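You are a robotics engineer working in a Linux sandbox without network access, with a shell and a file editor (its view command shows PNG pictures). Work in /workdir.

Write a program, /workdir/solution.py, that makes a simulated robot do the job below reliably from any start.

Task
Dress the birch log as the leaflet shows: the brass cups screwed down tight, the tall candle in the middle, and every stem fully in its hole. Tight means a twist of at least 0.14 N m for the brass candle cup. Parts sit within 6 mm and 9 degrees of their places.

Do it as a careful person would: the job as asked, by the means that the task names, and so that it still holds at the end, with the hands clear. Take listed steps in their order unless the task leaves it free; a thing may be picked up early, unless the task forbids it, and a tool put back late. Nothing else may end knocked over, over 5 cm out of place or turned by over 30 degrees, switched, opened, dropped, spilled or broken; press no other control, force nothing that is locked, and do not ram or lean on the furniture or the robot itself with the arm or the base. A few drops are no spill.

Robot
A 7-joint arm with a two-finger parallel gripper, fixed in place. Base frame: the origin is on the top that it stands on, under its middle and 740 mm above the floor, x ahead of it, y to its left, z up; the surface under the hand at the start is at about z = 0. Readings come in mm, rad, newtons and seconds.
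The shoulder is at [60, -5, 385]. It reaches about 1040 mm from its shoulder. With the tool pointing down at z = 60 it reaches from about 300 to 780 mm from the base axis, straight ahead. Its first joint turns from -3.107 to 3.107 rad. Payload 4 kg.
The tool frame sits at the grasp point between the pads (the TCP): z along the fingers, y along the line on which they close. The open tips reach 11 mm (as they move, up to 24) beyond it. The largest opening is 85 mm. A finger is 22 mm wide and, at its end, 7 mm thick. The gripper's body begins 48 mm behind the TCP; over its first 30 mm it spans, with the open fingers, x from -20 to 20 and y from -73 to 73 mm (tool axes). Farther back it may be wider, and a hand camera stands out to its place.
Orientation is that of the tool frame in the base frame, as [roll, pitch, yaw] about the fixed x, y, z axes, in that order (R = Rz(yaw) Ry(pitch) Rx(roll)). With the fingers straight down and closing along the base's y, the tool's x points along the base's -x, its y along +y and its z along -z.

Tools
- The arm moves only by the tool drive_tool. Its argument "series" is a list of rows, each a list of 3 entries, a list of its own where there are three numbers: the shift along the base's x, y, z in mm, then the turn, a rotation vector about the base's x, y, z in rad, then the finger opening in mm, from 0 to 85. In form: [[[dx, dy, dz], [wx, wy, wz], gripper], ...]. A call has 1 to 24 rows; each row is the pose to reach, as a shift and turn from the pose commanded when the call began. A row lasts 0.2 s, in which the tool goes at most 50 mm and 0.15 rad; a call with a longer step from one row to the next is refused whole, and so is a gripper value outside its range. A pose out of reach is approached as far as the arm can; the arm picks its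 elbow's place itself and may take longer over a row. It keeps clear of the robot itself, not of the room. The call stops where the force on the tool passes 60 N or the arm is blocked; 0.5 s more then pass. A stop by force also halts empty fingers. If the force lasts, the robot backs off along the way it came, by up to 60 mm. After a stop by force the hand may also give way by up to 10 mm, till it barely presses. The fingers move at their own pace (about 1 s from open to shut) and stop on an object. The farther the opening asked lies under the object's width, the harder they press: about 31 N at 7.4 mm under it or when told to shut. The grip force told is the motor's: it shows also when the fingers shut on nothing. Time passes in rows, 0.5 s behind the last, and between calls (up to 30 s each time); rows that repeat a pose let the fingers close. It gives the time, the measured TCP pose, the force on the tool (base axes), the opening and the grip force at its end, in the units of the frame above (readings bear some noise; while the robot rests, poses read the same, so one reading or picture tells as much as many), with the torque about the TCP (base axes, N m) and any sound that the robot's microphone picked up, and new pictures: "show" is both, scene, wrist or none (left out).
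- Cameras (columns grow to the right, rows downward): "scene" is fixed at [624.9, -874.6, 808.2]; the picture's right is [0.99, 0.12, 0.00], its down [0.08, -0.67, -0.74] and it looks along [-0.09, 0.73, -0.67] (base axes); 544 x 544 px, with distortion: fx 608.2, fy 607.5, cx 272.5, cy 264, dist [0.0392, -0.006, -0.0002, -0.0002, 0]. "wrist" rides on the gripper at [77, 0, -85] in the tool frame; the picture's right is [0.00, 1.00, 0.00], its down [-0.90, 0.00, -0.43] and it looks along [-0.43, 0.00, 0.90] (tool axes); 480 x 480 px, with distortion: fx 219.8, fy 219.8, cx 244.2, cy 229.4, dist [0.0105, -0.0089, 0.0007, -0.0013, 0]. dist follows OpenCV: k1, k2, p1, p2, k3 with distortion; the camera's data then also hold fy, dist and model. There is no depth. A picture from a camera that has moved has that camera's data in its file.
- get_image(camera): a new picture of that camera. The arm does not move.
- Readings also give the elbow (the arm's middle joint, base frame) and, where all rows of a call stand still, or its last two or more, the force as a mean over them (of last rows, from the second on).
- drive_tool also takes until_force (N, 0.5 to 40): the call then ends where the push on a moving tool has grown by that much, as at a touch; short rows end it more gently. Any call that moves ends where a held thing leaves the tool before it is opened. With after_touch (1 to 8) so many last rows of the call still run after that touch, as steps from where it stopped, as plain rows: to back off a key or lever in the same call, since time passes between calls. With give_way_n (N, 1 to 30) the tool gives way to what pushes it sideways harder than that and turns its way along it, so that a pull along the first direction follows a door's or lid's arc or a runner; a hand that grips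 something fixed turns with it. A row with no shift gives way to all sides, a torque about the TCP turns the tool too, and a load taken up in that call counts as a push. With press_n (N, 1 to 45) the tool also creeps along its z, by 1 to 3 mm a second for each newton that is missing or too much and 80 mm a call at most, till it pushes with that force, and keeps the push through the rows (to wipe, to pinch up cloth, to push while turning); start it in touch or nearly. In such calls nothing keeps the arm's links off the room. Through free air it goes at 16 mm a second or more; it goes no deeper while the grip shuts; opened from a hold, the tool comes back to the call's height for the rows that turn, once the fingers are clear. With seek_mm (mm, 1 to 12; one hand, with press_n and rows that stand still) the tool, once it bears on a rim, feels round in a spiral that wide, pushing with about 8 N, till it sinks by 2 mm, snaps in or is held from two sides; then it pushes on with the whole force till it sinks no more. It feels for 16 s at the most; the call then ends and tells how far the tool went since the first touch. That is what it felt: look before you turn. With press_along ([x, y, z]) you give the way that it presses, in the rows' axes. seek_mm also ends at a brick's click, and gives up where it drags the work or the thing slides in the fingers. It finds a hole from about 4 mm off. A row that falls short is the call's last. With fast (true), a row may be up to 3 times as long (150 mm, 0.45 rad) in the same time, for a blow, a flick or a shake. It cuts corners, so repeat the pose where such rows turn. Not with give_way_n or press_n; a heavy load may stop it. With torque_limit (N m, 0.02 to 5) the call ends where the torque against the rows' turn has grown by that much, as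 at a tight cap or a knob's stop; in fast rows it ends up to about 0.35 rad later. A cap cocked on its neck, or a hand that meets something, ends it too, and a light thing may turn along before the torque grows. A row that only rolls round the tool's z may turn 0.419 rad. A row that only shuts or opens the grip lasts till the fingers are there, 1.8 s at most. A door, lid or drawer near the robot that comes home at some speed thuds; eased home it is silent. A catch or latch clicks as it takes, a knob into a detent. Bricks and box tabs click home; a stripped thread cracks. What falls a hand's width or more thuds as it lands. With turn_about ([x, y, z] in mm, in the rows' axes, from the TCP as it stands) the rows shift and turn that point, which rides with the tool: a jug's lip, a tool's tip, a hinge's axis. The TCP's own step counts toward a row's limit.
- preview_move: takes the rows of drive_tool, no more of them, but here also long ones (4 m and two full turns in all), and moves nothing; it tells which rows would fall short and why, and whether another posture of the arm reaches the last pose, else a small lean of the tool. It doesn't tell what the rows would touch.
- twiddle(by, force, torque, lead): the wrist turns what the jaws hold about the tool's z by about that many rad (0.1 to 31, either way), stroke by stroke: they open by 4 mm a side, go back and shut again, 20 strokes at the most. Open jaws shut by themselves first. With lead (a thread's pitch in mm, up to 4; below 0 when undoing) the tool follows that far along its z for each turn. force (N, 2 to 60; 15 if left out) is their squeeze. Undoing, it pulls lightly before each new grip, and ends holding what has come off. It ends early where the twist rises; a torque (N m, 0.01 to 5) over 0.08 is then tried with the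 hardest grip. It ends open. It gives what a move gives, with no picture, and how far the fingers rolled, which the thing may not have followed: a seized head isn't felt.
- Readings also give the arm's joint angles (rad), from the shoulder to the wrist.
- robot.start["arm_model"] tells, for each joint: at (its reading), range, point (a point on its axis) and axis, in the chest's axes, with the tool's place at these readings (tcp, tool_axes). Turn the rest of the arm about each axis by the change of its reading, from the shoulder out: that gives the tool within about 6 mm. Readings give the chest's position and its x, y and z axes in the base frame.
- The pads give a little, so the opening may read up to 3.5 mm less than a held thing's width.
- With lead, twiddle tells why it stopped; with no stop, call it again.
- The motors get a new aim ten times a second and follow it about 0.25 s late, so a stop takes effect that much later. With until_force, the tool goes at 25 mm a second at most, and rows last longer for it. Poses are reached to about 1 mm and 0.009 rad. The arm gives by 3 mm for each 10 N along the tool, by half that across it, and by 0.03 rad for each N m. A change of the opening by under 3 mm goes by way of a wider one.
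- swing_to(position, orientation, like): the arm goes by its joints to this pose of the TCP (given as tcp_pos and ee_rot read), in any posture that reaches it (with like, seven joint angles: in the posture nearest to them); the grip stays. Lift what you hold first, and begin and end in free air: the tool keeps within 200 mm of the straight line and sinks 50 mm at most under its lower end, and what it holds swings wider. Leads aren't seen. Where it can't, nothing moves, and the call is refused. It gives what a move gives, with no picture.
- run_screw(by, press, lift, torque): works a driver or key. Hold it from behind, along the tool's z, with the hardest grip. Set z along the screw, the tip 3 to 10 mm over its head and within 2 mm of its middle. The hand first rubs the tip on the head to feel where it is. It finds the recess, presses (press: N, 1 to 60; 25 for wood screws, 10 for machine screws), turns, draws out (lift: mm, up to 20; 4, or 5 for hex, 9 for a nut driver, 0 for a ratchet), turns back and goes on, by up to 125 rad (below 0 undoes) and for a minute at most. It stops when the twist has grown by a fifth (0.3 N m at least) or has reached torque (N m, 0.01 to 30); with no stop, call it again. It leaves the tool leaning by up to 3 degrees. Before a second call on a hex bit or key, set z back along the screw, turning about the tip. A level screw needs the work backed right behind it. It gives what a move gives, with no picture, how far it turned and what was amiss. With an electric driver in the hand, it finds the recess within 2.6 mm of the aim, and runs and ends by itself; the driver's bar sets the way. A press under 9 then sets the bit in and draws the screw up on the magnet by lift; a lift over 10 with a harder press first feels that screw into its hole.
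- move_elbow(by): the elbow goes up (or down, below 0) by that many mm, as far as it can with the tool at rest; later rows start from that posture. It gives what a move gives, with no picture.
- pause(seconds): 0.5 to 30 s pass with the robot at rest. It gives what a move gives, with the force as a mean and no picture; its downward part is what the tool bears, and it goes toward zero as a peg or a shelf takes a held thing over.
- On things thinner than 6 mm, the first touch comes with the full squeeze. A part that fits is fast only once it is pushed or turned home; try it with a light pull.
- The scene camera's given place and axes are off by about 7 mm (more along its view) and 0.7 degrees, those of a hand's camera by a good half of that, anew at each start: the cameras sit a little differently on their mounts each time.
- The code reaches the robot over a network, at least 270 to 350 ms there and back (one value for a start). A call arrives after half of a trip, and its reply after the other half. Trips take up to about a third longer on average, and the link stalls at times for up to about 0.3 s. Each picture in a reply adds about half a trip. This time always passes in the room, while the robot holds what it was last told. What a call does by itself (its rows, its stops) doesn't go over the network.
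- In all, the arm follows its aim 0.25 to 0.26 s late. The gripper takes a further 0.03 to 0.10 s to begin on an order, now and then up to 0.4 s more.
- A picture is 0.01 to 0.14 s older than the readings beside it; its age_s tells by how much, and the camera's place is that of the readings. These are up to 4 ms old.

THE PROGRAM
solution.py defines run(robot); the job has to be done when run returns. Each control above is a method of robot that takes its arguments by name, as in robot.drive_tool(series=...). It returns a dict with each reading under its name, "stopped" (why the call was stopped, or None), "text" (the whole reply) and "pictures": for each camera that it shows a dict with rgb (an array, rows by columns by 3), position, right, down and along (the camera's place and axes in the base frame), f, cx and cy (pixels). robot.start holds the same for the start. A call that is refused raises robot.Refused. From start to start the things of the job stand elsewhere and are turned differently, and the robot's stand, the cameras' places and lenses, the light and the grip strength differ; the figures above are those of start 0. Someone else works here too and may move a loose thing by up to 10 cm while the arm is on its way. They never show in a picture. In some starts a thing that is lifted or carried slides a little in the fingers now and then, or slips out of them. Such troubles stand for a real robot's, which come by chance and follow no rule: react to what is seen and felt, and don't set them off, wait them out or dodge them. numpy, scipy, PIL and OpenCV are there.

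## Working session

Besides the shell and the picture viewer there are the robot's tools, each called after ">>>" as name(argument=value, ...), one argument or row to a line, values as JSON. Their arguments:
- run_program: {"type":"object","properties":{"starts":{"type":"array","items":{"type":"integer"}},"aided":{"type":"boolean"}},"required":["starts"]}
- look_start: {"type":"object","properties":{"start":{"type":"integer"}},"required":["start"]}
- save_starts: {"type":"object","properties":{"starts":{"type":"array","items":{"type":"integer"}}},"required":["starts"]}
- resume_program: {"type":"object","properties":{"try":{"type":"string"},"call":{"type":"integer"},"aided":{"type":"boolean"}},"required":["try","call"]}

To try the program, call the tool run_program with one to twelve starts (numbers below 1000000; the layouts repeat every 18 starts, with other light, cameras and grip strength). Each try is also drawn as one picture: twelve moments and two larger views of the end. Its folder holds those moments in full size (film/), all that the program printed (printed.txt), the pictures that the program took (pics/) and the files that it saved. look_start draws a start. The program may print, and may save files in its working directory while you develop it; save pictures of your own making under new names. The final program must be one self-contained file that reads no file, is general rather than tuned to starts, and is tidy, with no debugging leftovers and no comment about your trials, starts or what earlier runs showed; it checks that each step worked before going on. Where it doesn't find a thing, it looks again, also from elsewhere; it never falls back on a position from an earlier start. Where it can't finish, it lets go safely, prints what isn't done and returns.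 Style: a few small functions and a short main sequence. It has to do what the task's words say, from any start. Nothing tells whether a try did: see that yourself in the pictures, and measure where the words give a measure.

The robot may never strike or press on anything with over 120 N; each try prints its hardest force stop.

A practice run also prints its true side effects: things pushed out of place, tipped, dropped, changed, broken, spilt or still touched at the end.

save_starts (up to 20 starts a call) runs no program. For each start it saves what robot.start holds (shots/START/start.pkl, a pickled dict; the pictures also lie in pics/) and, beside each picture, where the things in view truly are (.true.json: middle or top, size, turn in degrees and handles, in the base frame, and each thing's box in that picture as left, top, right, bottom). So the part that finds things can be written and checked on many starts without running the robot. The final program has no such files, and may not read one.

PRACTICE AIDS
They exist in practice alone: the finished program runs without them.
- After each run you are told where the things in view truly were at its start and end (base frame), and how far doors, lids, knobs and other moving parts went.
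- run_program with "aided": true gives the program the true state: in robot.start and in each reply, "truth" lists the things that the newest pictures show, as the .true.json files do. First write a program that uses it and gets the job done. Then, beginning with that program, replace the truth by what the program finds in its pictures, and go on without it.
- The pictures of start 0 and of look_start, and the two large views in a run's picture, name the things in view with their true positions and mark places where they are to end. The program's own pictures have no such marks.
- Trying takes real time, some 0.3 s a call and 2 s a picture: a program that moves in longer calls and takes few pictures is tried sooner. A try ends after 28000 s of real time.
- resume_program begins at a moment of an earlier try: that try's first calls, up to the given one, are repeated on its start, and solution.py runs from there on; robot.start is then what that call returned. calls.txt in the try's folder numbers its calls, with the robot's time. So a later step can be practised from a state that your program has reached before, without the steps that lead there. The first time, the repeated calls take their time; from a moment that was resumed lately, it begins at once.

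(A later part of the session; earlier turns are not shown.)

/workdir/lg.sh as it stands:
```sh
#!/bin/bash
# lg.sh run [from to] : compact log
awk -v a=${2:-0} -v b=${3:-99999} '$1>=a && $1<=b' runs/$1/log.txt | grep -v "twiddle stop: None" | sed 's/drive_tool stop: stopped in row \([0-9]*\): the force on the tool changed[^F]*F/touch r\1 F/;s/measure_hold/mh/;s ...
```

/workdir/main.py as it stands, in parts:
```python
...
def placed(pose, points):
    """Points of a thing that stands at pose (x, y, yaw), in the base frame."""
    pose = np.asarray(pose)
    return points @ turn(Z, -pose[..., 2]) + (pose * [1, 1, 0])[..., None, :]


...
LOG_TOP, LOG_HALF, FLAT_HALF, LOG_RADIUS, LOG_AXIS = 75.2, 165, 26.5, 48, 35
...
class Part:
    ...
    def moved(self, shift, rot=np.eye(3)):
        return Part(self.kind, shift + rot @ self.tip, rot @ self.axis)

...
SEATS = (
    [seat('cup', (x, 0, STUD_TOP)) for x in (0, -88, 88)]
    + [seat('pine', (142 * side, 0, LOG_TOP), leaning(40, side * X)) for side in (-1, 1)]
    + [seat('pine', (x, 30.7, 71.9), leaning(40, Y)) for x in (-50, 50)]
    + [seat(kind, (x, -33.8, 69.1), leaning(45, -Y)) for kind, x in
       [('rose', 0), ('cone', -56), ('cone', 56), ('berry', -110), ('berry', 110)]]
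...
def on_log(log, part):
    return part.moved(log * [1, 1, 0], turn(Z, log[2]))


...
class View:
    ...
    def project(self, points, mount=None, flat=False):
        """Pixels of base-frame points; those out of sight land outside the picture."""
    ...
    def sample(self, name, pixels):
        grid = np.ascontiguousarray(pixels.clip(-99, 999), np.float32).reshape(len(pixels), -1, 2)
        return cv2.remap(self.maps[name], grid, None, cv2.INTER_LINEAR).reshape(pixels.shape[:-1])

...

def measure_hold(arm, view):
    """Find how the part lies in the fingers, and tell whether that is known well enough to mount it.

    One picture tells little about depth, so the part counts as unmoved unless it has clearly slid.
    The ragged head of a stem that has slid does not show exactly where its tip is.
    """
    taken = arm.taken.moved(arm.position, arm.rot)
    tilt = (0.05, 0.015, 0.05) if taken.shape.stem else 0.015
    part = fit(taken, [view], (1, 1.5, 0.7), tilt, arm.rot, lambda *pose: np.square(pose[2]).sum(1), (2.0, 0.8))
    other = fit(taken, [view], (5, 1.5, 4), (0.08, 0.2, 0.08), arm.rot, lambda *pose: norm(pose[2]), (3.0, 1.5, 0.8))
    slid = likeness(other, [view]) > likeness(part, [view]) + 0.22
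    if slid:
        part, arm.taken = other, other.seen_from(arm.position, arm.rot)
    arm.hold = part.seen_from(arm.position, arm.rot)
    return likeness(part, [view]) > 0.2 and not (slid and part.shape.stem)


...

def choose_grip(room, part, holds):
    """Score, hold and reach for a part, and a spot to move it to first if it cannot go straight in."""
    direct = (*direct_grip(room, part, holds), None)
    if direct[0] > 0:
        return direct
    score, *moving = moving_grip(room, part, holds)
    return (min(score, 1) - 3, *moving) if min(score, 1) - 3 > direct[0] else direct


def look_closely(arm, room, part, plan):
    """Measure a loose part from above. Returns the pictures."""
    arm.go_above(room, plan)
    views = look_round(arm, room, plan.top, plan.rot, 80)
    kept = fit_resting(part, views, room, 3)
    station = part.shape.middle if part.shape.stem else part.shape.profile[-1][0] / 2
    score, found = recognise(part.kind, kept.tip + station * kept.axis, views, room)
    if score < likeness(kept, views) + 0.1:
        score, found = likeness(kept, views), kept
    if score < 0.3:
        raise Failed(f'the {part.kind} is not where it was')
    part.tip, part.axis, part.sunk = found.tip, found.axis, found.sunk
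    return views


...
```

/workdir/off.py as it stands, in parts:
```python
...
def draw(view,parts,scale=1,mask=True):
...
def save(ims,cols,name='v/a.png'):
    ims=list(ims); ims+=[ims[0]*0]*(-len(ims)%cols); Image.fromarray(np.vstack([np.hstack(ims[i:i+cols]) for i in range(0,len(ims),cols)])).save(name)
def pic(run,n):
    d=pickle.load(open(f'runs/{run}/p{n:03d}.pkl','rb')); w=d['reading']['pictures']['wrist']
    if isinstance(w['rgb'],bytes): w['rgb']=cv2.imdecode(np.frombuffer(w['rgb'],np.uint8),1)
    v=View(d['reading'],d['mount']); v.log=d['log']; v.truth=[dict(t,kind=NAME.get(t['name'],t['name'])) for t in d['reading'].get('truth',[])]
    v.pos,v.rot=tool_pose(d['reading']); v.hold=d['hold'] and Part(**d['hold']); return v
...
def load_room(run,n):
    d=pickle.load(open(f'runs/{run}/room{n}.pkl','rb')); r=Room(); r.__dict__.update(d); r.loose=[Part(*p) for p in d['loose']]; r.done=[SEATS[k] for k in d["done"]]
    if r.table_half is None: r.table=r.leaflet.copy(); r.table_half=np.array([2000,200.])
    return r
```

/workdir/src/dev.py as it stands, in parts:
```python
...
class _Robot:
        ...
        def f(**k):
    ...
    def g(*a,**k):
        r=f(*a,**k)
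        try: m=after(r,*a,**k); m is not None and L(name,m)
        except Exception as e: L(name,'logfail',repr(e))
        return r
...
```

View /workdir/v/a.png

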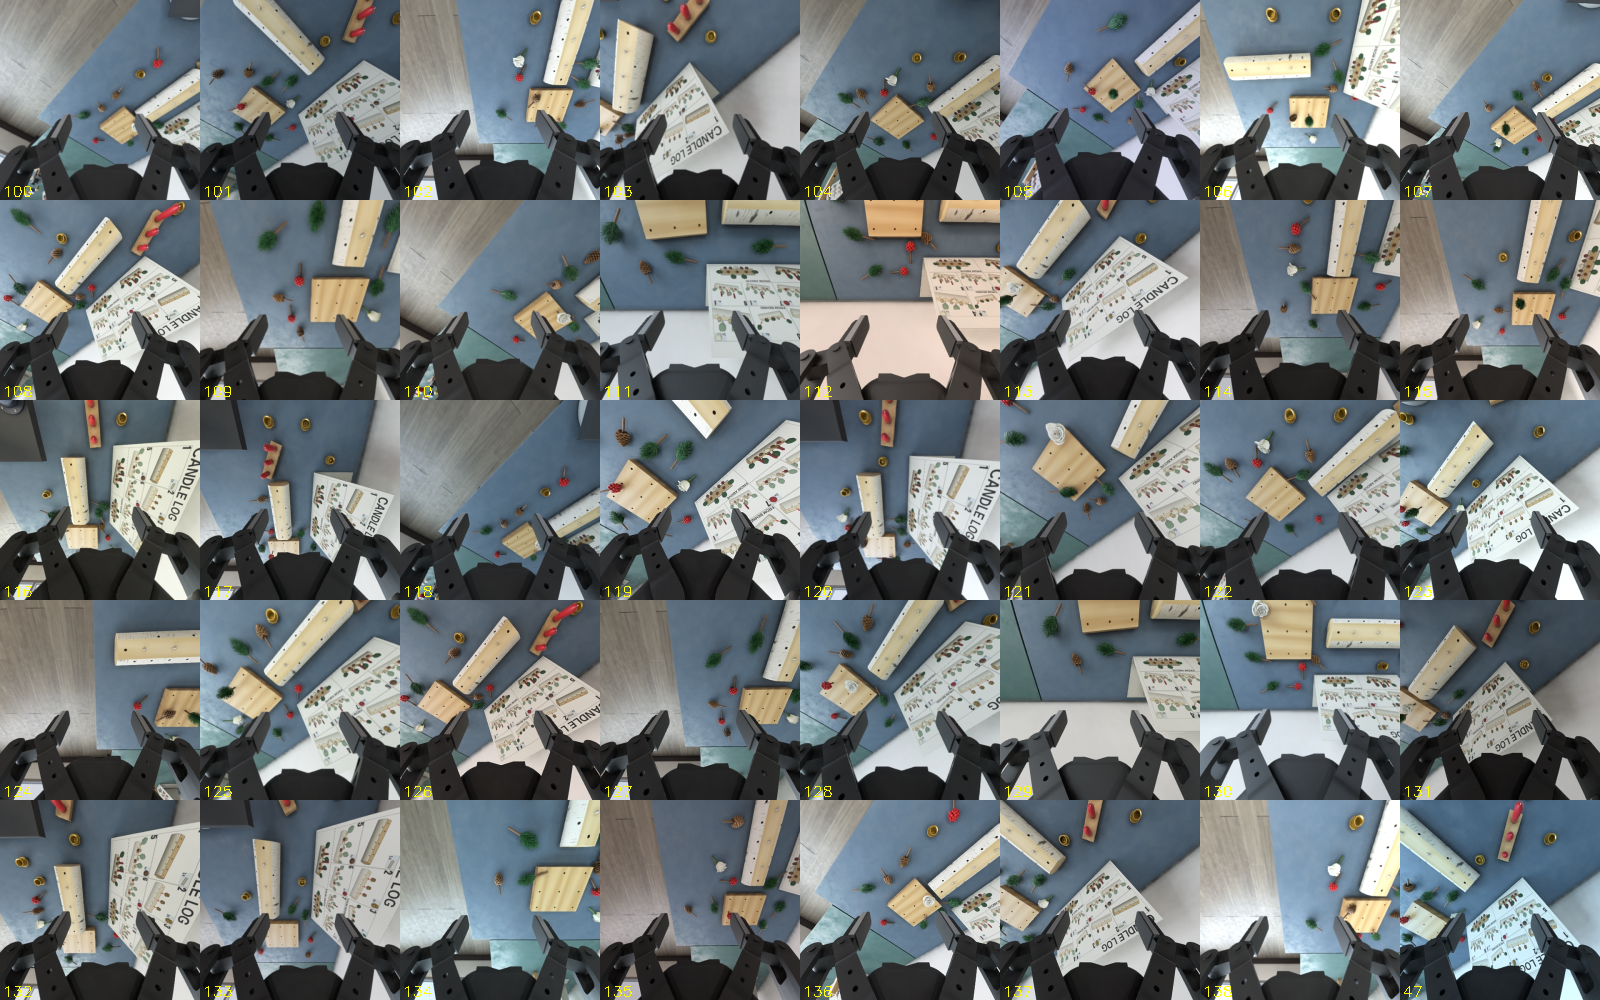

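```bash
cd /workdir && export OMP_NUM_THREADS=1 && cat > t31.py <<'E'
from off import *
import os
def chroma(rgb):
    rgb=rgb.astype(float); return np.log((rgb[...,0]+6)/(rgb[...,1]+6)),np.log((rgb[...,2]+6)/(rgb[...,1]+6))
def ref(rgb):
    sm=cv2.resize(rgb[:360],None,fx=1/8,fy=1/8,interpolation=cv2.INTER_AREA).reshape(-1,3).astype(float); sm=sm[sm[:,1]>30]
    blue=np.log((sm[:,2]+6)/(sm[:,0]+6)); m=blue>np.percentile(blue,92)-0.08
    return sm[m]
pts=np.array([(x,y,LOG_TOP) for x in (-120,-60,-30,30,60,120) for y in (-12,12)])
for run in sorted(os.listdir('runs')):
    if run[:3] not in('018','019','020','021'): continue
    try: room=load_room(run,1)
    except Exception as e: continue
    A=[]
    for n in list(range(1,17))+list(range(17,120,4)):
        try: v=pic(run,n)
        except Exception: continue
        rgb=v.picture['rgb']; t=ref(rgb); r,b=chroma(np.median(t,0))
        px=v.project(placed(room.log,pts)[None]); ok=v.sample('clear',px)[0]>.9; px=px[0][ok].round().astype(int)
        w=np.median(rgb[px[:,1],px[:,0]].max(1)) if len(px)>7 else np.nan
        A.append((r,b,w,np.percentile(t[:,1],25),np.percentile(t[:,1],50),np.percentile(t[:,1],75)))
    A=np.array(A); f=lambda x:'%.2f/%.2f/%.2f'%tuple(np.nanpercentile(x,[5,50,95])); g=lambda x:'%d/%d/%d'%tuple(np.nanpercentile(x,[5,50,95]))
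    print(run[-7:],'r',f(A[:,0]),'b',f(A[:,1]),'top',g(A[:,2]),'tab',g(A[:,4]),'top/t25',f(A[:,2]/A[:,3]),'top/t75',f(A[:,2]/A[:,5]))
E
python3 t31.py
```

```text
start10 r -0.21/-0.19/-0.17 b 0.14/0.15/0.15 top 168/186/195 tab 84/89/114 top/t25 1.93/2.18/2.43 top/t75 1.54/1.73/2.11
start14 r -0.19/-0.16/-0.14 b 0.09/0.11/0.12 top 168/196/210 tab 80/96/115 top/t25 1.90/2.20/2.47 top/t75 1.64/1.76/2.09
_start5 r -0.21/-0.19/-0.18 b 0.13/0.14/0.15 top 152/195/235 tab 96/106/131 top/t25 1.44/1.93/2.40 top/t75 1.29/1.60/2.12
_start7 r -0.18/-0.16/-0.14 b 0.10/0.11/0.12 top 206/238/254 tab 106/129/143 top/t25 1.88/2.12/2.42 top/t75 1.49/1.72/1.97
start18 r -0.16/-0.14/-0.13 b 0.08/0.09/0.10 top 171/209/235 tab 88/98/122 top/t25 1.81/2.21/2.55 top/t75 1.51/1.74/2.07
start20 r -0.20/-0.18/-0.16 b 0.12/0.13/0.14 top 177/197/226 tab 90/104/127 top/t25 1.71/2.19/2.38 top/t75 1.38/1.73/1.99
start30 r -0.14/-0.13/-0.11 b 0.10/0.11/0.12 top 168/216/235 tab 86/101/125 top/t25 1.71/2.32/2.56 top/t75 1.43/1.77/1.98
start32 r -0.21/-0.19/-0.18 b 0.13/0.14/0.16 top 160/181/194 tab 77/91/111 top/t25 1.76/2.17/2.46 top/t75 1.49/1.73/2.14
start29 r -0.22/-0.20/-0.19 b 0.12/0.13/0.14 top 192/200/215 tab 88/99/122 top/t25 2.10/2.22/2.40 top/t75 1.61/1.69/1.94
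start31 r -0.19/-0.15/-0.14 b 0.11/0.12/0.13 top 172/179/189 tab 74/86/107 top/t25 2.20/2.44/2.68 top/t75 1.68/1.87/2.01
start33 r -0.19/-0.15/-0.13 b 0.10/0.11/0.12 top 215/217/222 tab 91/101/122 top/t25 2.22/2.38/2.65 top/t75 1.70/2.00/2.10
start35 r -0.21/-0.19/-0.18 b 0.13/0.14/0.14 top 209/227/242 tab 94/104/134 top/t25 2.12/2.24/2.29 top/t75 1.67/1.86/2.05
start21 r -0.23/-0.18/-0.17 b 0.11/0.14/0.15 top 176/195/217 tab 93/110/122 top/t25 1.86/2.10/2.55 top/t75 1.57/1.67/1.98
start24 r -0.23/-0.20/-0.18 b 0.14/0.15/0.16 top 188/206/222 tab 91/104/127 top/t25 1.98/2.19/2.47 top/t75 1.56/1.73/2.16
start47 r -0.34/-0.32/-0.31 b 0.20/0.21/0.22 top 187/215/231 tab 100/114/136 top/t25 1.90/2.11/2.23 top/t75 1.37/1.57/1.85
start49 r -0.25/-0.21/-0.19 b 0.12/0.13/0.14 top 186/203/238 tab 92/106/136 top/t25 1.99/2.23/2.63 top/t75 1.46/1.76/2.06
```

```bash
cd /workdir && sed -n '270,281p;300,304p;382,386p;396,401p;458,462p;564,590p' runs/021_start47/log.txt | sed 's/drive_tool stop: stopped in row \([0-9]*\): the force on the tool changed[^F]*F/touch r\1 F/;s/measure_hold/mh/;s/choose_grip/cg/;s/look_closely/lc/;s/aligned target/at/' | cut -c1-190; for s in 21 24 49; do echo == $s; grep -c elbow runs/021_start$s/log.txt; grep "elbow\|REFUSED\|HEARD" runs/021_start$s/log.txt | head -8 | cut -c1-100; done
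```

```text
3333 c1371 p485 survey sh0.99 sh0.91 ta0.85 be0.30 pi0.36 pi0.26 co0.44 co0.37 ro0.34 n=9
3333 c1371 p485 cg cone [561.5,202.6,33.2] -2.0 mid[0.0,0.0,11.9] ang150 skew-0 gap61.6 lean11 MOVE
3376 c1379 p488 lc 0.31 e[74.1,615.9,25.7] tilt108+67 yaw-38
3376 c1379 p488 cg cone [560.8,201.1,34.7] -2.0 mid[0.0,0.0,11.9] ang150 skew-0 gap61.6 lean24 MOVE
3382 c1382 p488     drive_tool stop: stopped in row 3: the force on the tool passed its limit at 75 N (the  F [-3.6, -2.1, 4.2] z 152.8 gap 63.2 []
3386 c1385 p489     drive_tool stop: stopped in row 3: the force on the tool passed its limit at 71 N (the  F [-2.7, -1.7, 1.4] z 123.4 gap 58.0 []
3388 c1387 p490     drive_tool stop: stopped in row 2: the force on the tool passed its limit at 67 N (the  F [-4.1, -1.1, 3.9] z 131.2 gap 59.7 []
3391 c1388 p491 at e[78.5,607.6,25.7] tilt108+65 yaw+158
3391 c1389 p491     drive_tool stop: stopped in row 2: the force on the tool passed its limit at 80 N (the  F [-2.5, -2.4, 4.0] z 136.9 gap 61.7 []
3393 c1390 p491     touch r2 F [-3.7, -2.8, 3.5] z 139.3 gap 62.0 []
3396 c1392 p491     drive_tool stop: stopped in row 4: the force on the tool passed its limit at 74 N (the  F [-4.5, -2.0, 7.6] z 140.7 gap 63.6 []
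3398 c1392 p491 !!! FAILED the fingers did not get the cone
3656 c1508 p539 fit_log [-0.9,-0.2] 0.1 q 0.55 n 1401
3656 c1508 p539 survey sh0.92 sh0.92 ta0.87 be0.39 be0.31 pi0.34 pi0.29 co0.36 co0.36 ro0.40 n=10
3656 c1508 p539 cg cone [571.2,192.6,34.4] -2.0 mid[0.0,0.0,11.9] ang-150 skew-0 gap61.6 lean21 MOVE
3656 c1509 p539     drive_tool stop: stopped in row 24: the force on the tool passed its limit at 60 N (the F [-0.3, -0.1, 0.8] z 228.8 gap 85.0 []
3692 c1509 p539 !!! FAILED the arm was stopped on its way
4541 c1892 p664 fit_log [-0.7,-0.0] 0.1 q 0.55 n 1403
4541 c1892 p664 survey sh0.92 sh0.90 ta0.88 be0.39 be0.32 pi0.26 co0.36 co0.34 ro0.40 n=9
4541 c1892 p664 cg cone [581.9,182.3,34.4] -2.0 mid[0.0,0.0,11.9] ang-150 skew-0 gap61.6 lean20 MOVE
4541 c1893 p664     drive_tool stop: stopped in row 24: the arm was blocked (hand on something outside); th F [-0.4, 0.7, -0.1] z 235.6 gap 85.3 []
4578 c1893 p664 !!! FAILED the arm was stopped on its way
4726 c1956 p690 cg cone [581.0,183.5,34.2] -2.0 mid[0.0,0.0,11.9] ang150 skew-0 gap61.6 lean18 MOVE
4768 c1962 p691     drive_tool stop: stopped in row 6: the arm was blocked (forearm on something outside);  F [-0.8, -0.1, -0.7] z 232.5 gap 85.3 []
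4773 c1965 p693 lc 0.40 e[92.1,597.9,25.9] tilt108+70 yaw-92
4773 c1965 p693 cg cone [579.4,182.3,34.9] -2.0 mid[0.0,0.0,11.9] ang150 skew-0 gap61.6 lean28 MOVE
4779 c1967 p693     drive_tool stop: stopped in row 4: the arm was blocked (hand on something outside); the F [-0.1, 0.5, -0.2] z 232.2 gap 62.6 []
4782 c1967 p693 !!! FAILED the arm was stopped on its way
5699 c2340 p853 cg berry [224.2,195.6,47.4] -3.1 mid[0.0,0.0,16.0] ang30 skew-0 gap61.0 lean42 
5718 c2344 p853     elbow 150 0.0
5723 c2349 p855 at e[-569.3,281.1,27.8] tilt77-4 yaw+24
5726 c2351 p855    REFUSED drive_tool row 1 steps farther than a row can; nothing moved {'series': [[[18.16114111377817, -2.632956675841939, -57.231928129382425], [-0.5105995403812239, 0.263
5726 c2351 p855 !!! FAILED row 1 steps farther than a row can; nothing moved
6437 c2691 p967     elbow 195 189.0
6475 c2716 p980 fit_log [-0.8,-0.2] 0.1 q 0.50 n 1247
6475 c2716 p980 survey be0.38 be0.28 pi0.33 pi0.26 co0.34 co0.29 ro0.34 n=7
6475 c2716 p980 cg pine [190.2,-209.8,83.3] -2.0 mid[0.0,0.0,10.4] ang120 skew-0 gap72.0 lean42 MOVE
6512 c2719 p980     elbow 129 54.40000000000009
6521 c2726 p983 lc 0.52 e[14.4,20.2,5.9] tilt41+50 yaw+13
6521 c2726 p983 cg pine [215.7,-192.9,106.6] -9.9 mid[0.0,0.0,10.4] ang50 skew-0 gap72.0 lean42 
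6542 c2729 p983    REFUSED move_elbow 516.9025853081791 is not a number from -400 to 400 {'by': np.float64(516.9025853081791)}
6542 c2729 p983 !!! FAILED 516.9025853081791 is not a number from -400 to 400
6547 c2732 p983     elbow 187 180.79999999999995
6584 c2757 p996 fit_log [-0.8,-0.1] 0.1 q 0.49 n 1166
6584 c2757 p996 survey be0.31 pi0.33 pi0.26 co0.34 co0.31 ro0.36 n=6
6584 c2757 p996 cg pine [186.2,-203.2,83.7] -2.0 mid[0.0,0.0,10.4] ang120 skew-0 gap72.0 lean41 MOVE
6623 c2760 p996     elbow 125 41.5
6632 c2767 p999 lc 0.48 e[-16.8,-11.8,30.8] tilt41+116 yaw+158
6632 c2767 p999 cg pine [202.0,-207.4,114.8] -12.2 mid[0.0,0.0,10.4] ang-150 skew-0 gap72.0 lean49 MOVE
6667 c2770 p999     elbow 223 136.39999999999998
6676 c2777 p1002 at e[-12.1,-15.3,30.6] tilt41+110 yaw-167
6688 c2781 p1002 clasp True asked 42.5 gap 47.6 F 20.0
6691 c2783 p1002 take mid[0.3,0.0,10.5] ang-150 skew0
6699 c2785 p1002    REFUSED drive_tool row 1 steps farther than a row can; nothing moved {'series': [[[-2.634916967322738, 105.48360842700714, 0.1438444866861346], [0.2537823010988056, -0.20
6699 c2785 p1002 !!! FAILED row 1 steps farther than a row can; nothing moved
6705 c2787 p1002     drive_tool stop: stopped in row 14: the arm was blocked (hand on something outside); th F [0.4, 0.5, -0.6] z 294.8 gap 46.0 []
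6708 c2787 p1002 !!! FAILED the arm was stopped on its way
6708 c2788 p1002     drive_tool stop: stopped in row 3: the arm was blocked (hand on something outside); the F [-0.2, 0.0, -0.5] z 294.3 gap 46.0 []
6710 c2788 p1002 !!! FAILED the arm was stopped on its way
6710 c2789 p1002     drive_tool stop: stopped in row 2: the arm was blocked (hand on something outside); the F [0.4, 0.3, -0.4] z 295.1 gap 45.3 []
== 21
4
 687 c207 p55     elbow 50 42.89999999999998
1369 c538 p141     elbow 156 152.99999999999994
1730 c732 p167     elbow 81 75.59999999999991
1755 c741 p167     elbow 79 76.80000000000007
== 24
2
  96 c40 p16     elbow 55 49.700000000000045
1015 c385 p100     elbow 53 51.299999999999955
== 49
3
1096 c416 p108     elbow 102 97.5
1784 c801 p180     elbow 59 52.0
1803 c809 p180     elbow 67 64.09999999999991
```

```bash
cd /workdir && ./lg.sh 021_start49 640 1100 | grep -v "fit_log" | head -70; echo; ./lg.sh 021_start21 1150 1330 | grep -v fit_log;  ./lg.sh 021_start21 850 930 | grep -v fit_log; ./lg.sh 021_start24 820 900 | grep -v fit_log
```

```text
 688 p53 seated cup seat2 fit out -0.1 like 0.92 T [0.9,0.6,0.0] tilt 0
 688 p53 cg pine [617.6,-119.3,55.6] 5.8 [0.0,0.0,10.4] ang50 sk-0 gap72.0 lean39 
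 701 p56 lc 0.68 e[-1.0,0.1,-0.1] tilt89-1 yaw+4
 701 p56 cg pine [619.1,-119.4,55.6] 5.9 [0.0,0.0,10.4] ang50 sk-0 gap72.0 lean37 
 713 p59 at e[-0.7,-0.3,-0.3] tilt89-2 yaw+3
 725 p59 clasp True asked 39.0 gap 45.4 F 13.8
 729 p59 take [-0.6,0.0,11.0] ang50 sk0
 733 p60 mh 0.96 [-7.0,0.7,9.8] ang54 sk0 e[-0.8,0.8,0.4] tilt53+1 yaw+67
 733 p60 !!! FAILED the pine has slid in the fingers
 747 p60 touch r9 F [0.4, 0.9, 0.7] z 34.4 gap 45.3
 753 p60 set_down [-37.9,476.1,23.3]
 797 p73 survey ta1.00 sh0.99 sh0.97 be0.85 be0.79 pi0.89 pi0.80 pi0.78 pi0.77 co0.67 co0.58 ro0.65 n=12
 797 p73 cg pine [213.6,-152.6,23.6] 5.5 [0.0,0.0,10.4] ang50 sk-0 gap72.0 lean37 
 839 p76 lc 0.89 e[-0.7,-1.3,-1.3] tilt89-2 yaw+0
 839 p76 cg pine [213.4,-152.5,23.6] 5.5 [0.0,0.0,10.4] ang50 sk-0 gap72.0 lean37 
 850 p79 at e[-0.4,-1.4,-0.5] tilt89-0 yaw+1
 862 p79 clasp True asked 39.0 gap 46.9 F 20.9
 866 p79 take [0.0,-0.0,11.3] ang50 sk0
 874 p80 mh 0.94 [1.5,1.8,11.6] ang50 sk1 e[-0.1,1.9,-0.3] tilt50-0 yaw+1
 879 p81 mh 0.92 [1.0,0.9,11.5] ang50 sk1 e[-0.4,1.1,-0.2] tilt41-1 yaw-22
 881 p81 bring_to score 7.3 gap 60 lean 23 yz 0.33
 883 p81 touch r8 F [0.3, -0.2, 0.7] z 147.3 gap 46.9
 886 p81 advance depth 0.1
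 891 p82 mh 0.95 [1.3,2.0,11.7] ang50 sk1 e[-0.4,1.4,0.4] tilt50-0 yaw+2
 896 p83 mh 0.89 [1.2,0.2,11.5] ang50 sk-0 e[-0.0,-0.1,0.3] tilt41+0 yaw-23
 898 p83 bring_to score 7.3 gap 60 lean 23 yz 0.33
 901 p83 touch r8 F [0.0, -0.5, 1.9] z 148.0 gap 46.9
 903 p83 advance depth 0.1
 908 p84 mh 0.95 [1.2,1.9,11.7] ang50 sk1 e[0.1,1.3,-0.4] tilt50+0 yaw+2
 913 p85 mh 0.89 [1.1,-0.1,11.3] ang50 sk-0 e[0.3,0.3,-0.1] tilt41-0 yaw-24
 915 p85 bring_to score 7.3 gap 60 lean 23 yz 0.33
 918 p85 touch r4 F [0.4, -0.1, 0.0] z 149.7 gap 46.9
 919 p85 advance depth -5.1
 924 p86 mh 0.94 [1.2,1.9,11.7] ang50 sk1 e[-0.1,1.8,-0.4] tilt50-0 yaw+1
 929 p87 mh 0.92 [0.9,1.4,11.3] ang50 sk1 e[-0.7,0.7,-0.8] tilt41-1 yaw-22
 931 p87 bring_to score 7.3 gap 60 lean 23 yz 0.33
 934 p87 touch r4 F [1.2, -0.4, 0.9] z 148.9 gap 46.9
 935 p87 advance depth -3.7
 941 p88 mh 0.94 [1.3,1.7,11.8] ang50 sk1 e[0.6,1.6,0.1] tilt50+0 yaw+2
 945 p89 mh 0.91 [1.3,1.9,11.6] ang50 sk1 e[-0.1,1.3,-0.8] tilt41-0 yaw-22
 948 p89 bring_to score 7.3 gap 60 lean 23 yz 0.33
 950 p89 touch r6 F [0.1, 0.8, -0.1] z 148.7 gap 46.9
 952 p89 advance depth -2.4
 954 p89 !!! FAILED the pine does not go into its place
 966 p89 touch r11 F [0.2, -0.6, 0.5] z 31.5 gap 46.7
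 972 p89 set_down [197.6,529.1,23.2]
1018 p102 survey ta0.99 sh0.98 sh0.98 be0.80 be0.79 pi0.91 pi0.88 pi0.80 pi0.73 co0.69 co0.63 ro0.67 n=12
1018 p102 cg pine [194.7,526.7,23.6] 5.3 [0.0,0.0,10.4] ang70 sk-0 gap72.0 lean17 
1064 p105 lc 0.87 e[-0.7,-0.4,-0.4] tilt89-2 yaw+1
1064 p105 cg pine [195.4,526.9,23.6] 5.3 [0.0,0.0,10.4] ang70 sk-0 gap72.0 lean16 
1074 p107 at e[-0.3,-0.4,-0.1] tilt89-1 yaw+0
1086 p107 clasp True asked 39.0 gap 45.7 F 13.9
1091 p107 take [0.6,0.0,10.5] ang70 sk0
1093 p108 mh 0.83 [1.7,0.7,10.7] ang70 sk1 e[-0.1,1.1,0.3] tilt71-1 yaw+6
1096 p108 elbow 102 97.5

1178 p120 lc 0.88 e[1.1,-1.6,0.0] tilt123-1 yaw-8
1178 p120 cg rose [197.8,-227.2,28.8] -3.0 [0.0,0.0,19.3] ang150 sk-0 gap73.0 lean38 MOVE
1200 p122 at e[2.1,-2.0,0.4] tilt123-1 yaw-10
1212 p122 clasp False asked 40.0 gap 41.6 F 5.1
1216 p122 !!! FAILED the fingers did not get the rose
1255 p135 survey ta0.99 sh0.97 sh0.95 be0.78 be0.76 co0.89 co0.74 ro0.88 n=8
1255 p135 cg rose [201.0,-225.5,27.9] -2.0 [0.0,0.0,10.3] ang150 sk-25 gap73.0 lean19 MOVE
1296 p138 lc 0.89 e[0.8,-1.5,-0.4] tilt122-2 yaw-10
1296 p138 cg rose [200.5,-226.0,27.8] -2.0 [0.0,0.0,10.3] ang150 sk-25 gap73.0 lean21 MOVE
1320 p141 at e[1.3,-2.2,0.1] tilt122-1 yaw-11
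 851 p75 seated pine seat4 fit out -0.3 like 0.84 T [-0.5,-0.2,0.6] tilt 41
 851 p75 cg pine [380.5,-246.2,23.6] 4.4 [0.0,0.0,10.4] ang70 sk-0 gap72.0 lean18 
 865 p78 lc 0.89 e[0.3,-0.4,-0.9] tilt89-1 yaw+0
 865 p78 cg pine [379.9,-245.7,23.6] 4.4 [0.0,0.0,10.4] ang70 sk-0 gap72.0 lean18 
 877 p81 !!! FAILED the pine is not where it was
 924 p94 survey ta0.99 sh0.97 sh0.97 be0.81 be0.75 pi0.96 pi0.81 co0.89 co0.74 ro0.88 n=10
 924 p94 cg pine [450.5,-318.2,23.6] 4.7 [0.0,0.0,10.4] ang70 sk-0 gap72.0 lean19 
 822 p73 seated pine seat3 fit out 0.3 like 0.90 T [-0.6,-0.3,0.7] tilt 41
 822 p73 cg pine [713.7,434.3,23.6] 4.8 [0.0,0.0,10.4] ang70 sk-0 gap72.0 lean17 
 834 p75 lc 0.87 e[0.4,1.2,-1.8] tilt89-3 yaw-0
 834 p75 cg pine [714.9,434.1,23.6] 4.3 [0.0,0.0,10.4] ang70 sk-0 gap72.0 lean18 
 847 p78 !!! FAILED the pine is not where it was
 895 p91 survey ta0.97 sh0.94 sh0.93 be0.85 be0.70 pi0.73 pi0.70 pi0.69 co0.77 co0.62 ro0.84 n=11
 895 p91 cg pine [694.0,503.4,23.8] 3.3 [0.0,0.0,14.4] ang70 sk-0 gap72.0 lean20 
```

```bash
cd /workdir && export OMP_NUM_THREADS=1 && python3 -c "
from off import *
for n in (80,81,83,85,87,89,108,109):
    v=pic('021_start49',n); r=v.reading; print(n,r['tcp_pos'],np.round(r['joint angles'],2),r['elbow'],r['force'])
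room=load_room('021_start49',2); print(on_log(room.log,SEATS[3]))
ims=[]
for n in (81,85):
    v=pic('021_start49',n); ims.append(draw(v,[v.hold.moved(v.pos,v.rot),on_log(v.log,SEATS[3]).tip[None]],1.5,False))
save(ims,2)
"; ./lg.sh 021_start49 870 955 | grep fit_log;  ./lg.sh 021_start49 1096 1135; grep "^ 918\|^ 934" runs/021_start49/log.txt; grep -n "^34[0-9]\|^35[0-9]" runs/021_start49/calls.txt | cut -c1-200 | head -12
```

```text
80 [194.7, 278.7, 292.9] [ 0.75  0.19 -0.42  2.08  0.09  0.9  -1.03] [117.5, 48.9, 798.6] [0.1, -0.4, 0.7]
81 [137.6, 253.5, 167.2] [ 0.92  0.64 -0.32  2.06  0.08  0.87 -1.37] [215.5, 195.0, 723.4] [0.4, -0.2, 0.6]
83 [138.7, 254.4, 164.4] [ 0.92  0.64 -0.31  2.06  0.08  0.86 -1.36] [212.2, 199.1, 723.2] [-0.2, 0.4, -0.4]
85 [136.3, 253.8, 165.7] [ 0.92  0.64 -0.33  2.06  0.08  0.86 -1.38] [217.3, 194.9, 724.2] [-1.1, 0.3, 0.3]
87 [137.6, 255.5, 166.3] [ 0.92  0.64 -0.32  2.05  0.08  0.86 -1.38] [216.2, 194.4, 723.9] [-0.8, -0.1, -0.1]
89 [136.9, 255.7, 167.6] [ 0.92  0.64 -0.33  2.05  0.08  0.87 -1.38] [215.2, 192.5, 725.6] [0.1, 0.2, -0.3]
108 [196.8, 277.2, 287.7] [ 0.12  0.5  -1.35  2.08  0.58  1.02 -1.87] [254.7, 11.7, 758.9] [-0.6, 0.2, -0.8]
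109 [139.9, 252.2, 165.8] [ 0.57  0.71 -0.38  2.09 -0.2   0.84 -1.  ] [296.2, 141.4, 704.0] [-0.2, 0.0, 0.3]
Part(kind='pine', tip=array([195.66861763, 221.50138421,  75.2       ]), axis=array([-0.58174774,  0.27339619,  0.76604444]), sunk=False)
 874 p80 fit_log [-0.6,-0.2] -0.2 q 0.71 n 245
 879 p81 fit_log [-0.9,0.0] -0.2 q 0.85 n 47
 891 p82 fit_log [-0.5,0.1] -0.2 q 0.72 n 243
 896 p83 fit_log [-0.6,-0.1] -0.2 q 0.91 n 40
 908 p84 fit_log [-0.4,0.1] -0.2 q 0.71 n 245
 913 p85 fit_log [-1.0,0.1] -0.1 q 0.82 n 51
 924 p86 fit_log [-0.6,0.2] -0.2 q 0.71 n 246
 929 p87 fit_log [-0.7,0.2] -0.2 q 0.89 n 42
 941 p88 fit_log [-0.5,0.2] -0.2 q 0.71 n 245
 945 p89 fit_log [-1.0,0.1] -0.1 q 0.82 n 52
1096 p108 elbow 102 97.5
1102 p109 fit_log [-0.3,-0.2] -0.2 q 0.88 n 22
1102 p109 mh 0.80 [1.9,0.3,10.6] ang70 sk0 e[0.3,-0.2,-0.2] tilt41-1 yaw-4
1104 p109 bring_to score 6.8 gap 60 lean 34 yz 0.23
1111 p109 advance depth 9.8
1115 p109 touch r9 F [-1.4, 0.5, 0.4] z 125.5 gap 45.7
1117 p109 touch r3 F [-0.7, 2.9, 0.8] z 125.6 gap 45.7
1119 p109 press_home 18.2 of 24.2
1133 p112 fit_log [-0.5,0.2] -0.2 q 0.76 n 464
1133 p112 seated pine seat3 fit out 1.1 like 0.85 T [-0.6,0.9,0.7] tilt 41
1133 p112 cg pine [431.5,-286.1,23.6] 5.0 [0.0,0.0,10.4] ang70 sk-0 gap72.0 lean18 
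 918 c329 p85     drive_tool stop: stopped in row 4: the force on the tool changed by as much as was aske F [0.4, -0.1, 0.0] z 149.7 gap 46.9 []
 934 c340 p87     drive_tool stop: stopped in row 4: the force on the tool changed by as much as was aske F [1.2, -0.4, 0.9] z 148.9 gap 46.9 []
340:340 935.9 s drive_tool
341:341 937.9 s drive_tool
342:342 939.1 s drive_tool
343:343 941.0 s drive_tool
344:344 941.3 s get_image
345:345 944.1 s drive_tool
346:346 945.9 s drive_tool
347:347 946.2 s get_image
348:348 948.0 s drive_tool
349:349 949.6 s drive_tool
350:350 950.6 s drive_tool
351:351 952.6 s drive_tool
```

View /workdir/v/a.png

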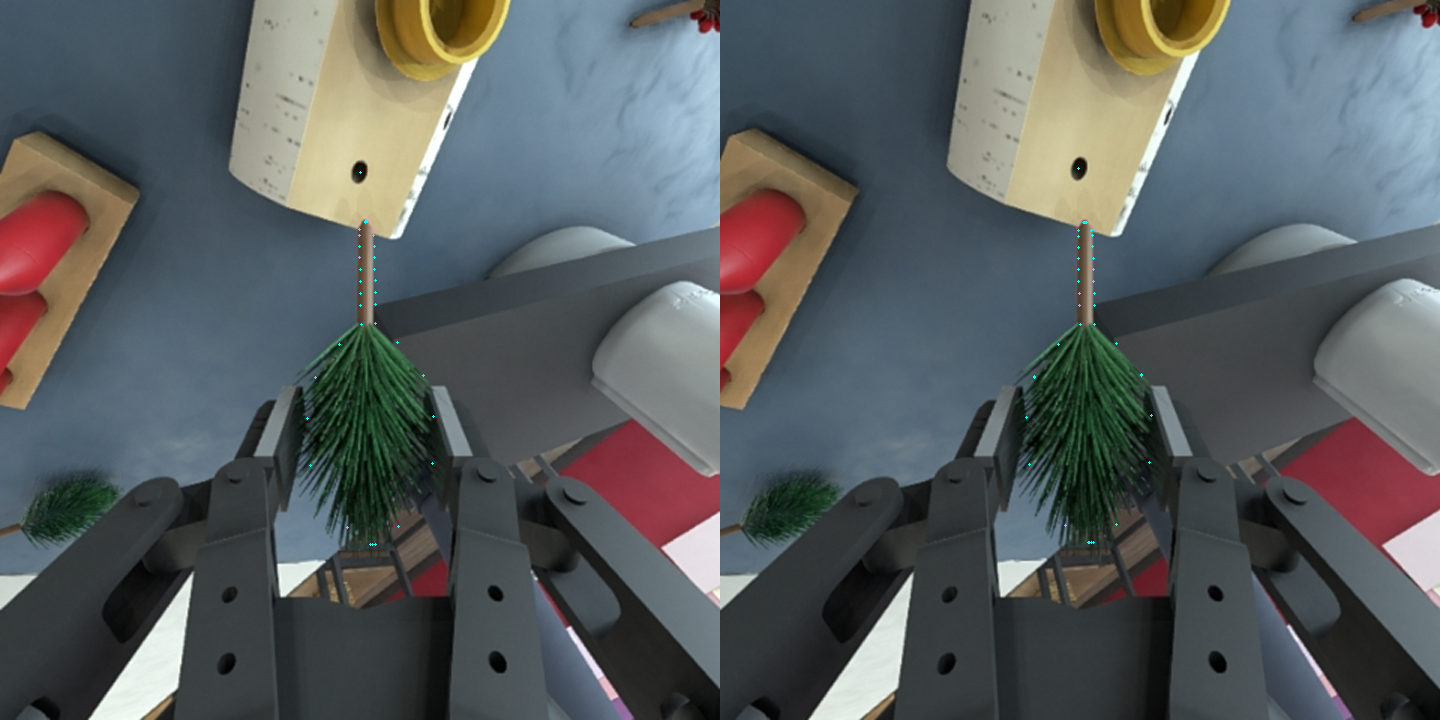

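```bash
cd /workdir && for s in 21 24 49 47; do ls -l --time-style=+%H:%M runs/021_start$s/{p001.pkl,log.txt,film.png} | awk '{printf "%s %s  ", $6,$7}'; echo; done; python3 - <<'E'
import re,glob,collections,numpy as np
S=collections.defaultdict(list); LC=[]; adv=[]
for f in glob.glob('runs/019*/log.txt')+glob.glob('runs/020*/log.txt')+[f for f in glob.glob('runs/021*/log.txt') if '47' not in f]:
    kind=None
    for l in open(f):
        w=l.split()
        if len(w)<5: continue
        if w[3]=='survey':
            for x in w[4:-1]: S[x[:2]].append(float(x[2:]))
        if w[3]=='choose_grip': kind=w[4]
        if w[3]=='look_closely': LC.append((float(w[4]),kind,w[5]))
        if w[3]=='advance' and '021' in f: adv.append('%s%.0f'%(kind[:2],float(w[5])))
for k,v in S.items(): print(k,len(v),sorted(v)[:10])
print(sorted(LC)[:12]); print(' '.join(adv))
E
grep -h "seated" runs/021_start{21,24,49}/log.txt | awk '{print $5, $(NF-8), $(NF-6), $(NF-3)}' | sort -k3 -n | head -12;  grep -h measure_hold runs/021_start{21,24,49}/log.txt | awk '{print $5}' | sort -n | head -8 | tr '\n' ' '
```

```text
00:00 runs/021_start21/film.png  13:49 runs/021_start21/log.txt  12:50 runs/021_start21/p001.pkl  
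00:00 runs/021_start24/film.png  13:46 runs/021_start24/log.txt  12:50 runs/021_start24/p001.pkl  
00:00 runs/021_start49/film.png  13:51 runs/021_start49/log.txt  12:50 runs/021_start49/p001.pkl  
00:00 runs/021_start47/film.png  16:10 runs/021_start47/log.txt  12:50 runs/021_start47/p001.pkl  
sh 60 [0.92, 0.92, 0.93, 0.93, 0.93, 0.93, 0.93, 0.94, 0.94, 0.94]
ta 30 [0.92, 0.94, 0.95, 0.95, 0.95, 0.96, 0.96, 0.96, 0.96, 0.97]
be 60 [0.7, 0.7, 0.72, 0.74, 0.74, 0.75, 0.76, 0.76, 0.78, 0.78]
cu 35 [0.79, 0.84, 0.85, 0.86, 0.89, 0.9, 0.9, 0.91, 0.93, 0.94]
pi 92 [0.44, 0.56, 0.57, 0.6, 0.61, 0.62, 0.63, 0.66, 0.66, 0.66]
co 60 [0.56, 0.57, 0.58, 0.6, 0.62, 0.63, 0.63, 0.64, 0.65, 0.65]
ro 30 [0.64, 0.65, 0.66, 0.67, 0.72, 0.74, 0.75, 0.75, 0.76, 0.76]
[(0.65, 'cone', 'e[-0.2,0.0,0.8]'), (0.67, 'pine', 'e[-0.6,-0.6,-0.0]'), (0.68, 'pine', 'e[-1.0,0.1,-0.1]'), (0.72, 'pine', 'e[-0.5,1.1,-1.3]'), (0.73, 'cone', 'e[-0.7,0.9,0.6]'), (0.73, 'cone', 'e[-0.8,-0.2,1.2]'), (0.74, 'cone', 'e[0.2,2.1,0.0]'), (0.75, 'cone', 'e[-1.0,-0.4,-0.1]'), (0.75, 'pine', 'e[-1.5,-0.8,2.6]'), (0.75, 'rose', 'e[1.3,0.1,-0.5]'), (0.76, 'cone', 'e[0.2,0.3,-0.3]'), (0.76, 'pine', 'e[-0.1,0.4,-1.1]')]
cu6 cu2 cu2 pi2 pi5 pi6 pi9 pi8 pi0 pi4 ro10 co8 co9 be10 be10 ta9 sh9 sh5 cu6 cu6 cu3 pi0 pi4 pi-1 pi10 pi2 pi8 pi9 ro3 co9 co10 be9 be9 ta10 sh8 sh5 cu6 cu2 cu1 pi0 pi0 pi-5 pi-4 pi-2 pi10 pi9 pi9 pi8 ro3 ro10 co9 co9 be4 be10 ta4 sh9 sh10
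cup 0.7 0.64 [1.0,0.2,0.0]
rose 1.6 0.64 [-1.4,-0.2,0.9]
cup -0.3 0.65 [1.4,0.4,0.0]
cup 0.0 0.65 [0.8,-0.0,0.0]
cup 0.5 0.65 [-0.3,-0.4,0.0]
cup 0.9 0.65 [-0.5,-0.6,0.0]
cup 0.9 0.65 [-0.8,0.1,0.0]
cup 1.8 0.65 [-0.9,0.7,0.0]
cup 0.5 0.66 [-0.2,-0.9,0.0]
rose 0.8 0.67 [-1.4,0.1,0.9]
cup 0.6 0.68 [-0.9,0.6,0.0]
rose 0.4 0.71 [-1.0,-0.9,0.5]
0.53 0.56 0.59 0.60 0.65 0.69 0.69 0.70 
```

```bash
cd /workdir && python3 - <<'E'
import re,glob
for f in sorted(glob.glob('runs/021*/log.txt'))+sorted(glob.glob('runs/019*/log.txt')):
    cur=[];out=[]
    for l in open(f):
        w=l.split()
        if len(w)<5: continue
        if w[3]=='measure_hold': e=w[8]+w[9][4:]; a=w[6]
        if w[3]=='advance': cur.append('%s %s d%.1f'%(a,e,float(w[5])))
        if w[3]=='press_home' and cur: cur[-1]+='+%.0f'%float(w[4])
        if w[3]=='seated':
            if w[4]=='pine' and cur: out.append(w[5][4:]+': '+' | '.join(cur))
            cur=[]
    print(f[5:17],*out,sep='\n  ')
E
```

```text
021_start21/
  3: ang30 e[-4.1,1.3,1.9]41-1 d2.1 | ang30 e[-2.9,1.1,1.6]41-1 d4.8+0 | ang30 e[-2.8,0.2,2.3]41-1 d5.9+21
  4: ang71 e[-0.1,0.4,0.6]40-0 d8.6+19
  5: ang70 e[-0.2,-0.3,0.5]40-0 d8.5+19
  6: ang70 e[-0.0,0.9,0.5]38+2 d0.5 | ang70 e[-0.1,0.0,0.1]39+1 d4.3+24
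021_start24/
  3: ang60 e[0.9,-0.6,0.1]40+0 d0.2 | ang60 e[1.2,-0.4,0.2]40+0 d4.5+24
  4: ang71 e[0.0,0.6,0.3]40+0 d-1.2 | ang71 e[0.2,0.5,-0.7]40+0 d10.1+18
  5: ang70 e[-0.5,0.0,1.6]37+3 d1.8 | ang70 e[-1.1,-0.1,2.4]37+3 d8.0+20
  6: ang60 e[-0.0,0.5,0.5]41-1 d8.6+19
021_start47/
  3: ang70 e[-0.3,-0.1,1.6]40+0 d8.9+19
  4: ang70 e[0.5,0.3,1.2]40+0 d9.3+19
021_start49/
  3: ang50 e[-0.4,1.1,-0.2]41-1 d0.1 | ang50 e[-0.0,-0.1,0.3]41+0 d0.1 | ang50 e[0.3,0.3,-0.1]41-0 d-5.1 | ang50 e[-0.7,0.7,-0.8]41-1 d-3.7 | ang50 e[-0.1,1.3,-0.8]41-0 d-2.4 | ang70 e[0.3,-0.2,-0.2]41-1 d9.8+18
  4: ang70 e[0.7,-0.8,-0.1]40-0 d9.4+18
  5: ang71 e[1.5,-0.8,0.2]40+1 d9.2+19
  6: ang70 e[1.2,0.2,-0.7]41-1 d8.3+20
019_start18/
  3: ang70 e[1.0,0.6,0.8]40+0 d7.6+21
  4: ang65 e[1.8,0.5,3.6]44-4 d7.2+27
  5: ang70 e[1.3,-0.9,0.8]40+0 d8.5+19
  6: ang61 e[1.7,-0.3,0.7]40+0 d9.5+19
  4: ang60 e[0.9,0.1,-0.5]40+0 d8.9+19
019_start20/
  3: ang70 e[0.1,-0.2,-0.1]40+0 d8.5+19
  4: ang70 e[0.9,0.7,0.3]40-0 d9.0+19
  5: ang61 e[-0.8,-0.2,-0.8]39+1 d-0.5 | ang61 e[-0.8,0.2,-0.7]39+1 d-0.1 | ang61 e[-0.7,-0.1,0.6]39+1 d8.7+19
  6: ang70 e[1.4,1.1,0.3]39-1 d5.0 | ang70 e[0.7,0.5,0.0]39-1 d8.7+20
019_start30/
  3: ang51 e[0.0,0.4,0.9]40+1 d9.8+18
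  4: ang78 e[1.8,-0.7,0.4]39+7 d-5.9 | ang78 e[1.8,-0.6,-1.0]33+7 d-5.3 | ang77 e[-0.6,-1.3,0.4]33+7 d-4.9 | ang77 e[2.1,-0.5,0.9]39+6 d-2.3 | ang77 e[2.3,-0.6,1.1]35+5 d-2.9 | ang67 e[2.7,-0.6,2.8]44-3 d6.0 | ang67 e[2.8,-0.9,2.2]43-3 d8.5+14
  5: ang70 e[0.7,0.4,-0.4]40+0 d10.8+17
  6: ang46 e[1.1,0.1,1.3]44-4 d1.9 | ang46 e[1.1,0.3,0.9]44-4 d1.6 | ang46 e[1.2,0.2,1.3]44-4 d3.0 | ang34 e[-2.2,0.9,6.3]55-15 d7.1+10 | ang34 e[-2.7,1.3,6.3]56-16 d10.4+12
  6: ang61 e[0.5,0.0,0.3]38+1 d2.9 | ang61 e[0.7,0.2,1.1]38+1 d7.2+21
019_start32/
  3: ang60 e[-0.8,0.3,4.4]42-2 d4.2 | ang60 e[-1.7,0.4,4.3]43-3 d5.1 | ang60 e[-1.0,-0.5,5.1]43-3 d7.2+0 | ang60 e[-1.1,-0.2,4.7]43-3 d4.1 | ang56 e[2.1,-1.3,8.6]42-6 d9.0+8 | ang73 e[-3.0,-0.5,4.1]30+10 d-6.3 | ang73 e[-3.0,-0.4,4.3]32+8 d10.1+6 | ang60 e[0.1,0.3,0.6]41-1 d8.4+20
  4: ang71 e[0.8,0.5,1.3]38+2 d9.0+20
  5: ang70 e[0.1,0.2,-0.5]39+1 d-0.2 | ang71 e[0.2,0.1,-0.6]40+0 d8.9+19
  6: ang70 e[0.5,0.4,-0.6]40-0 d9.5+19
```

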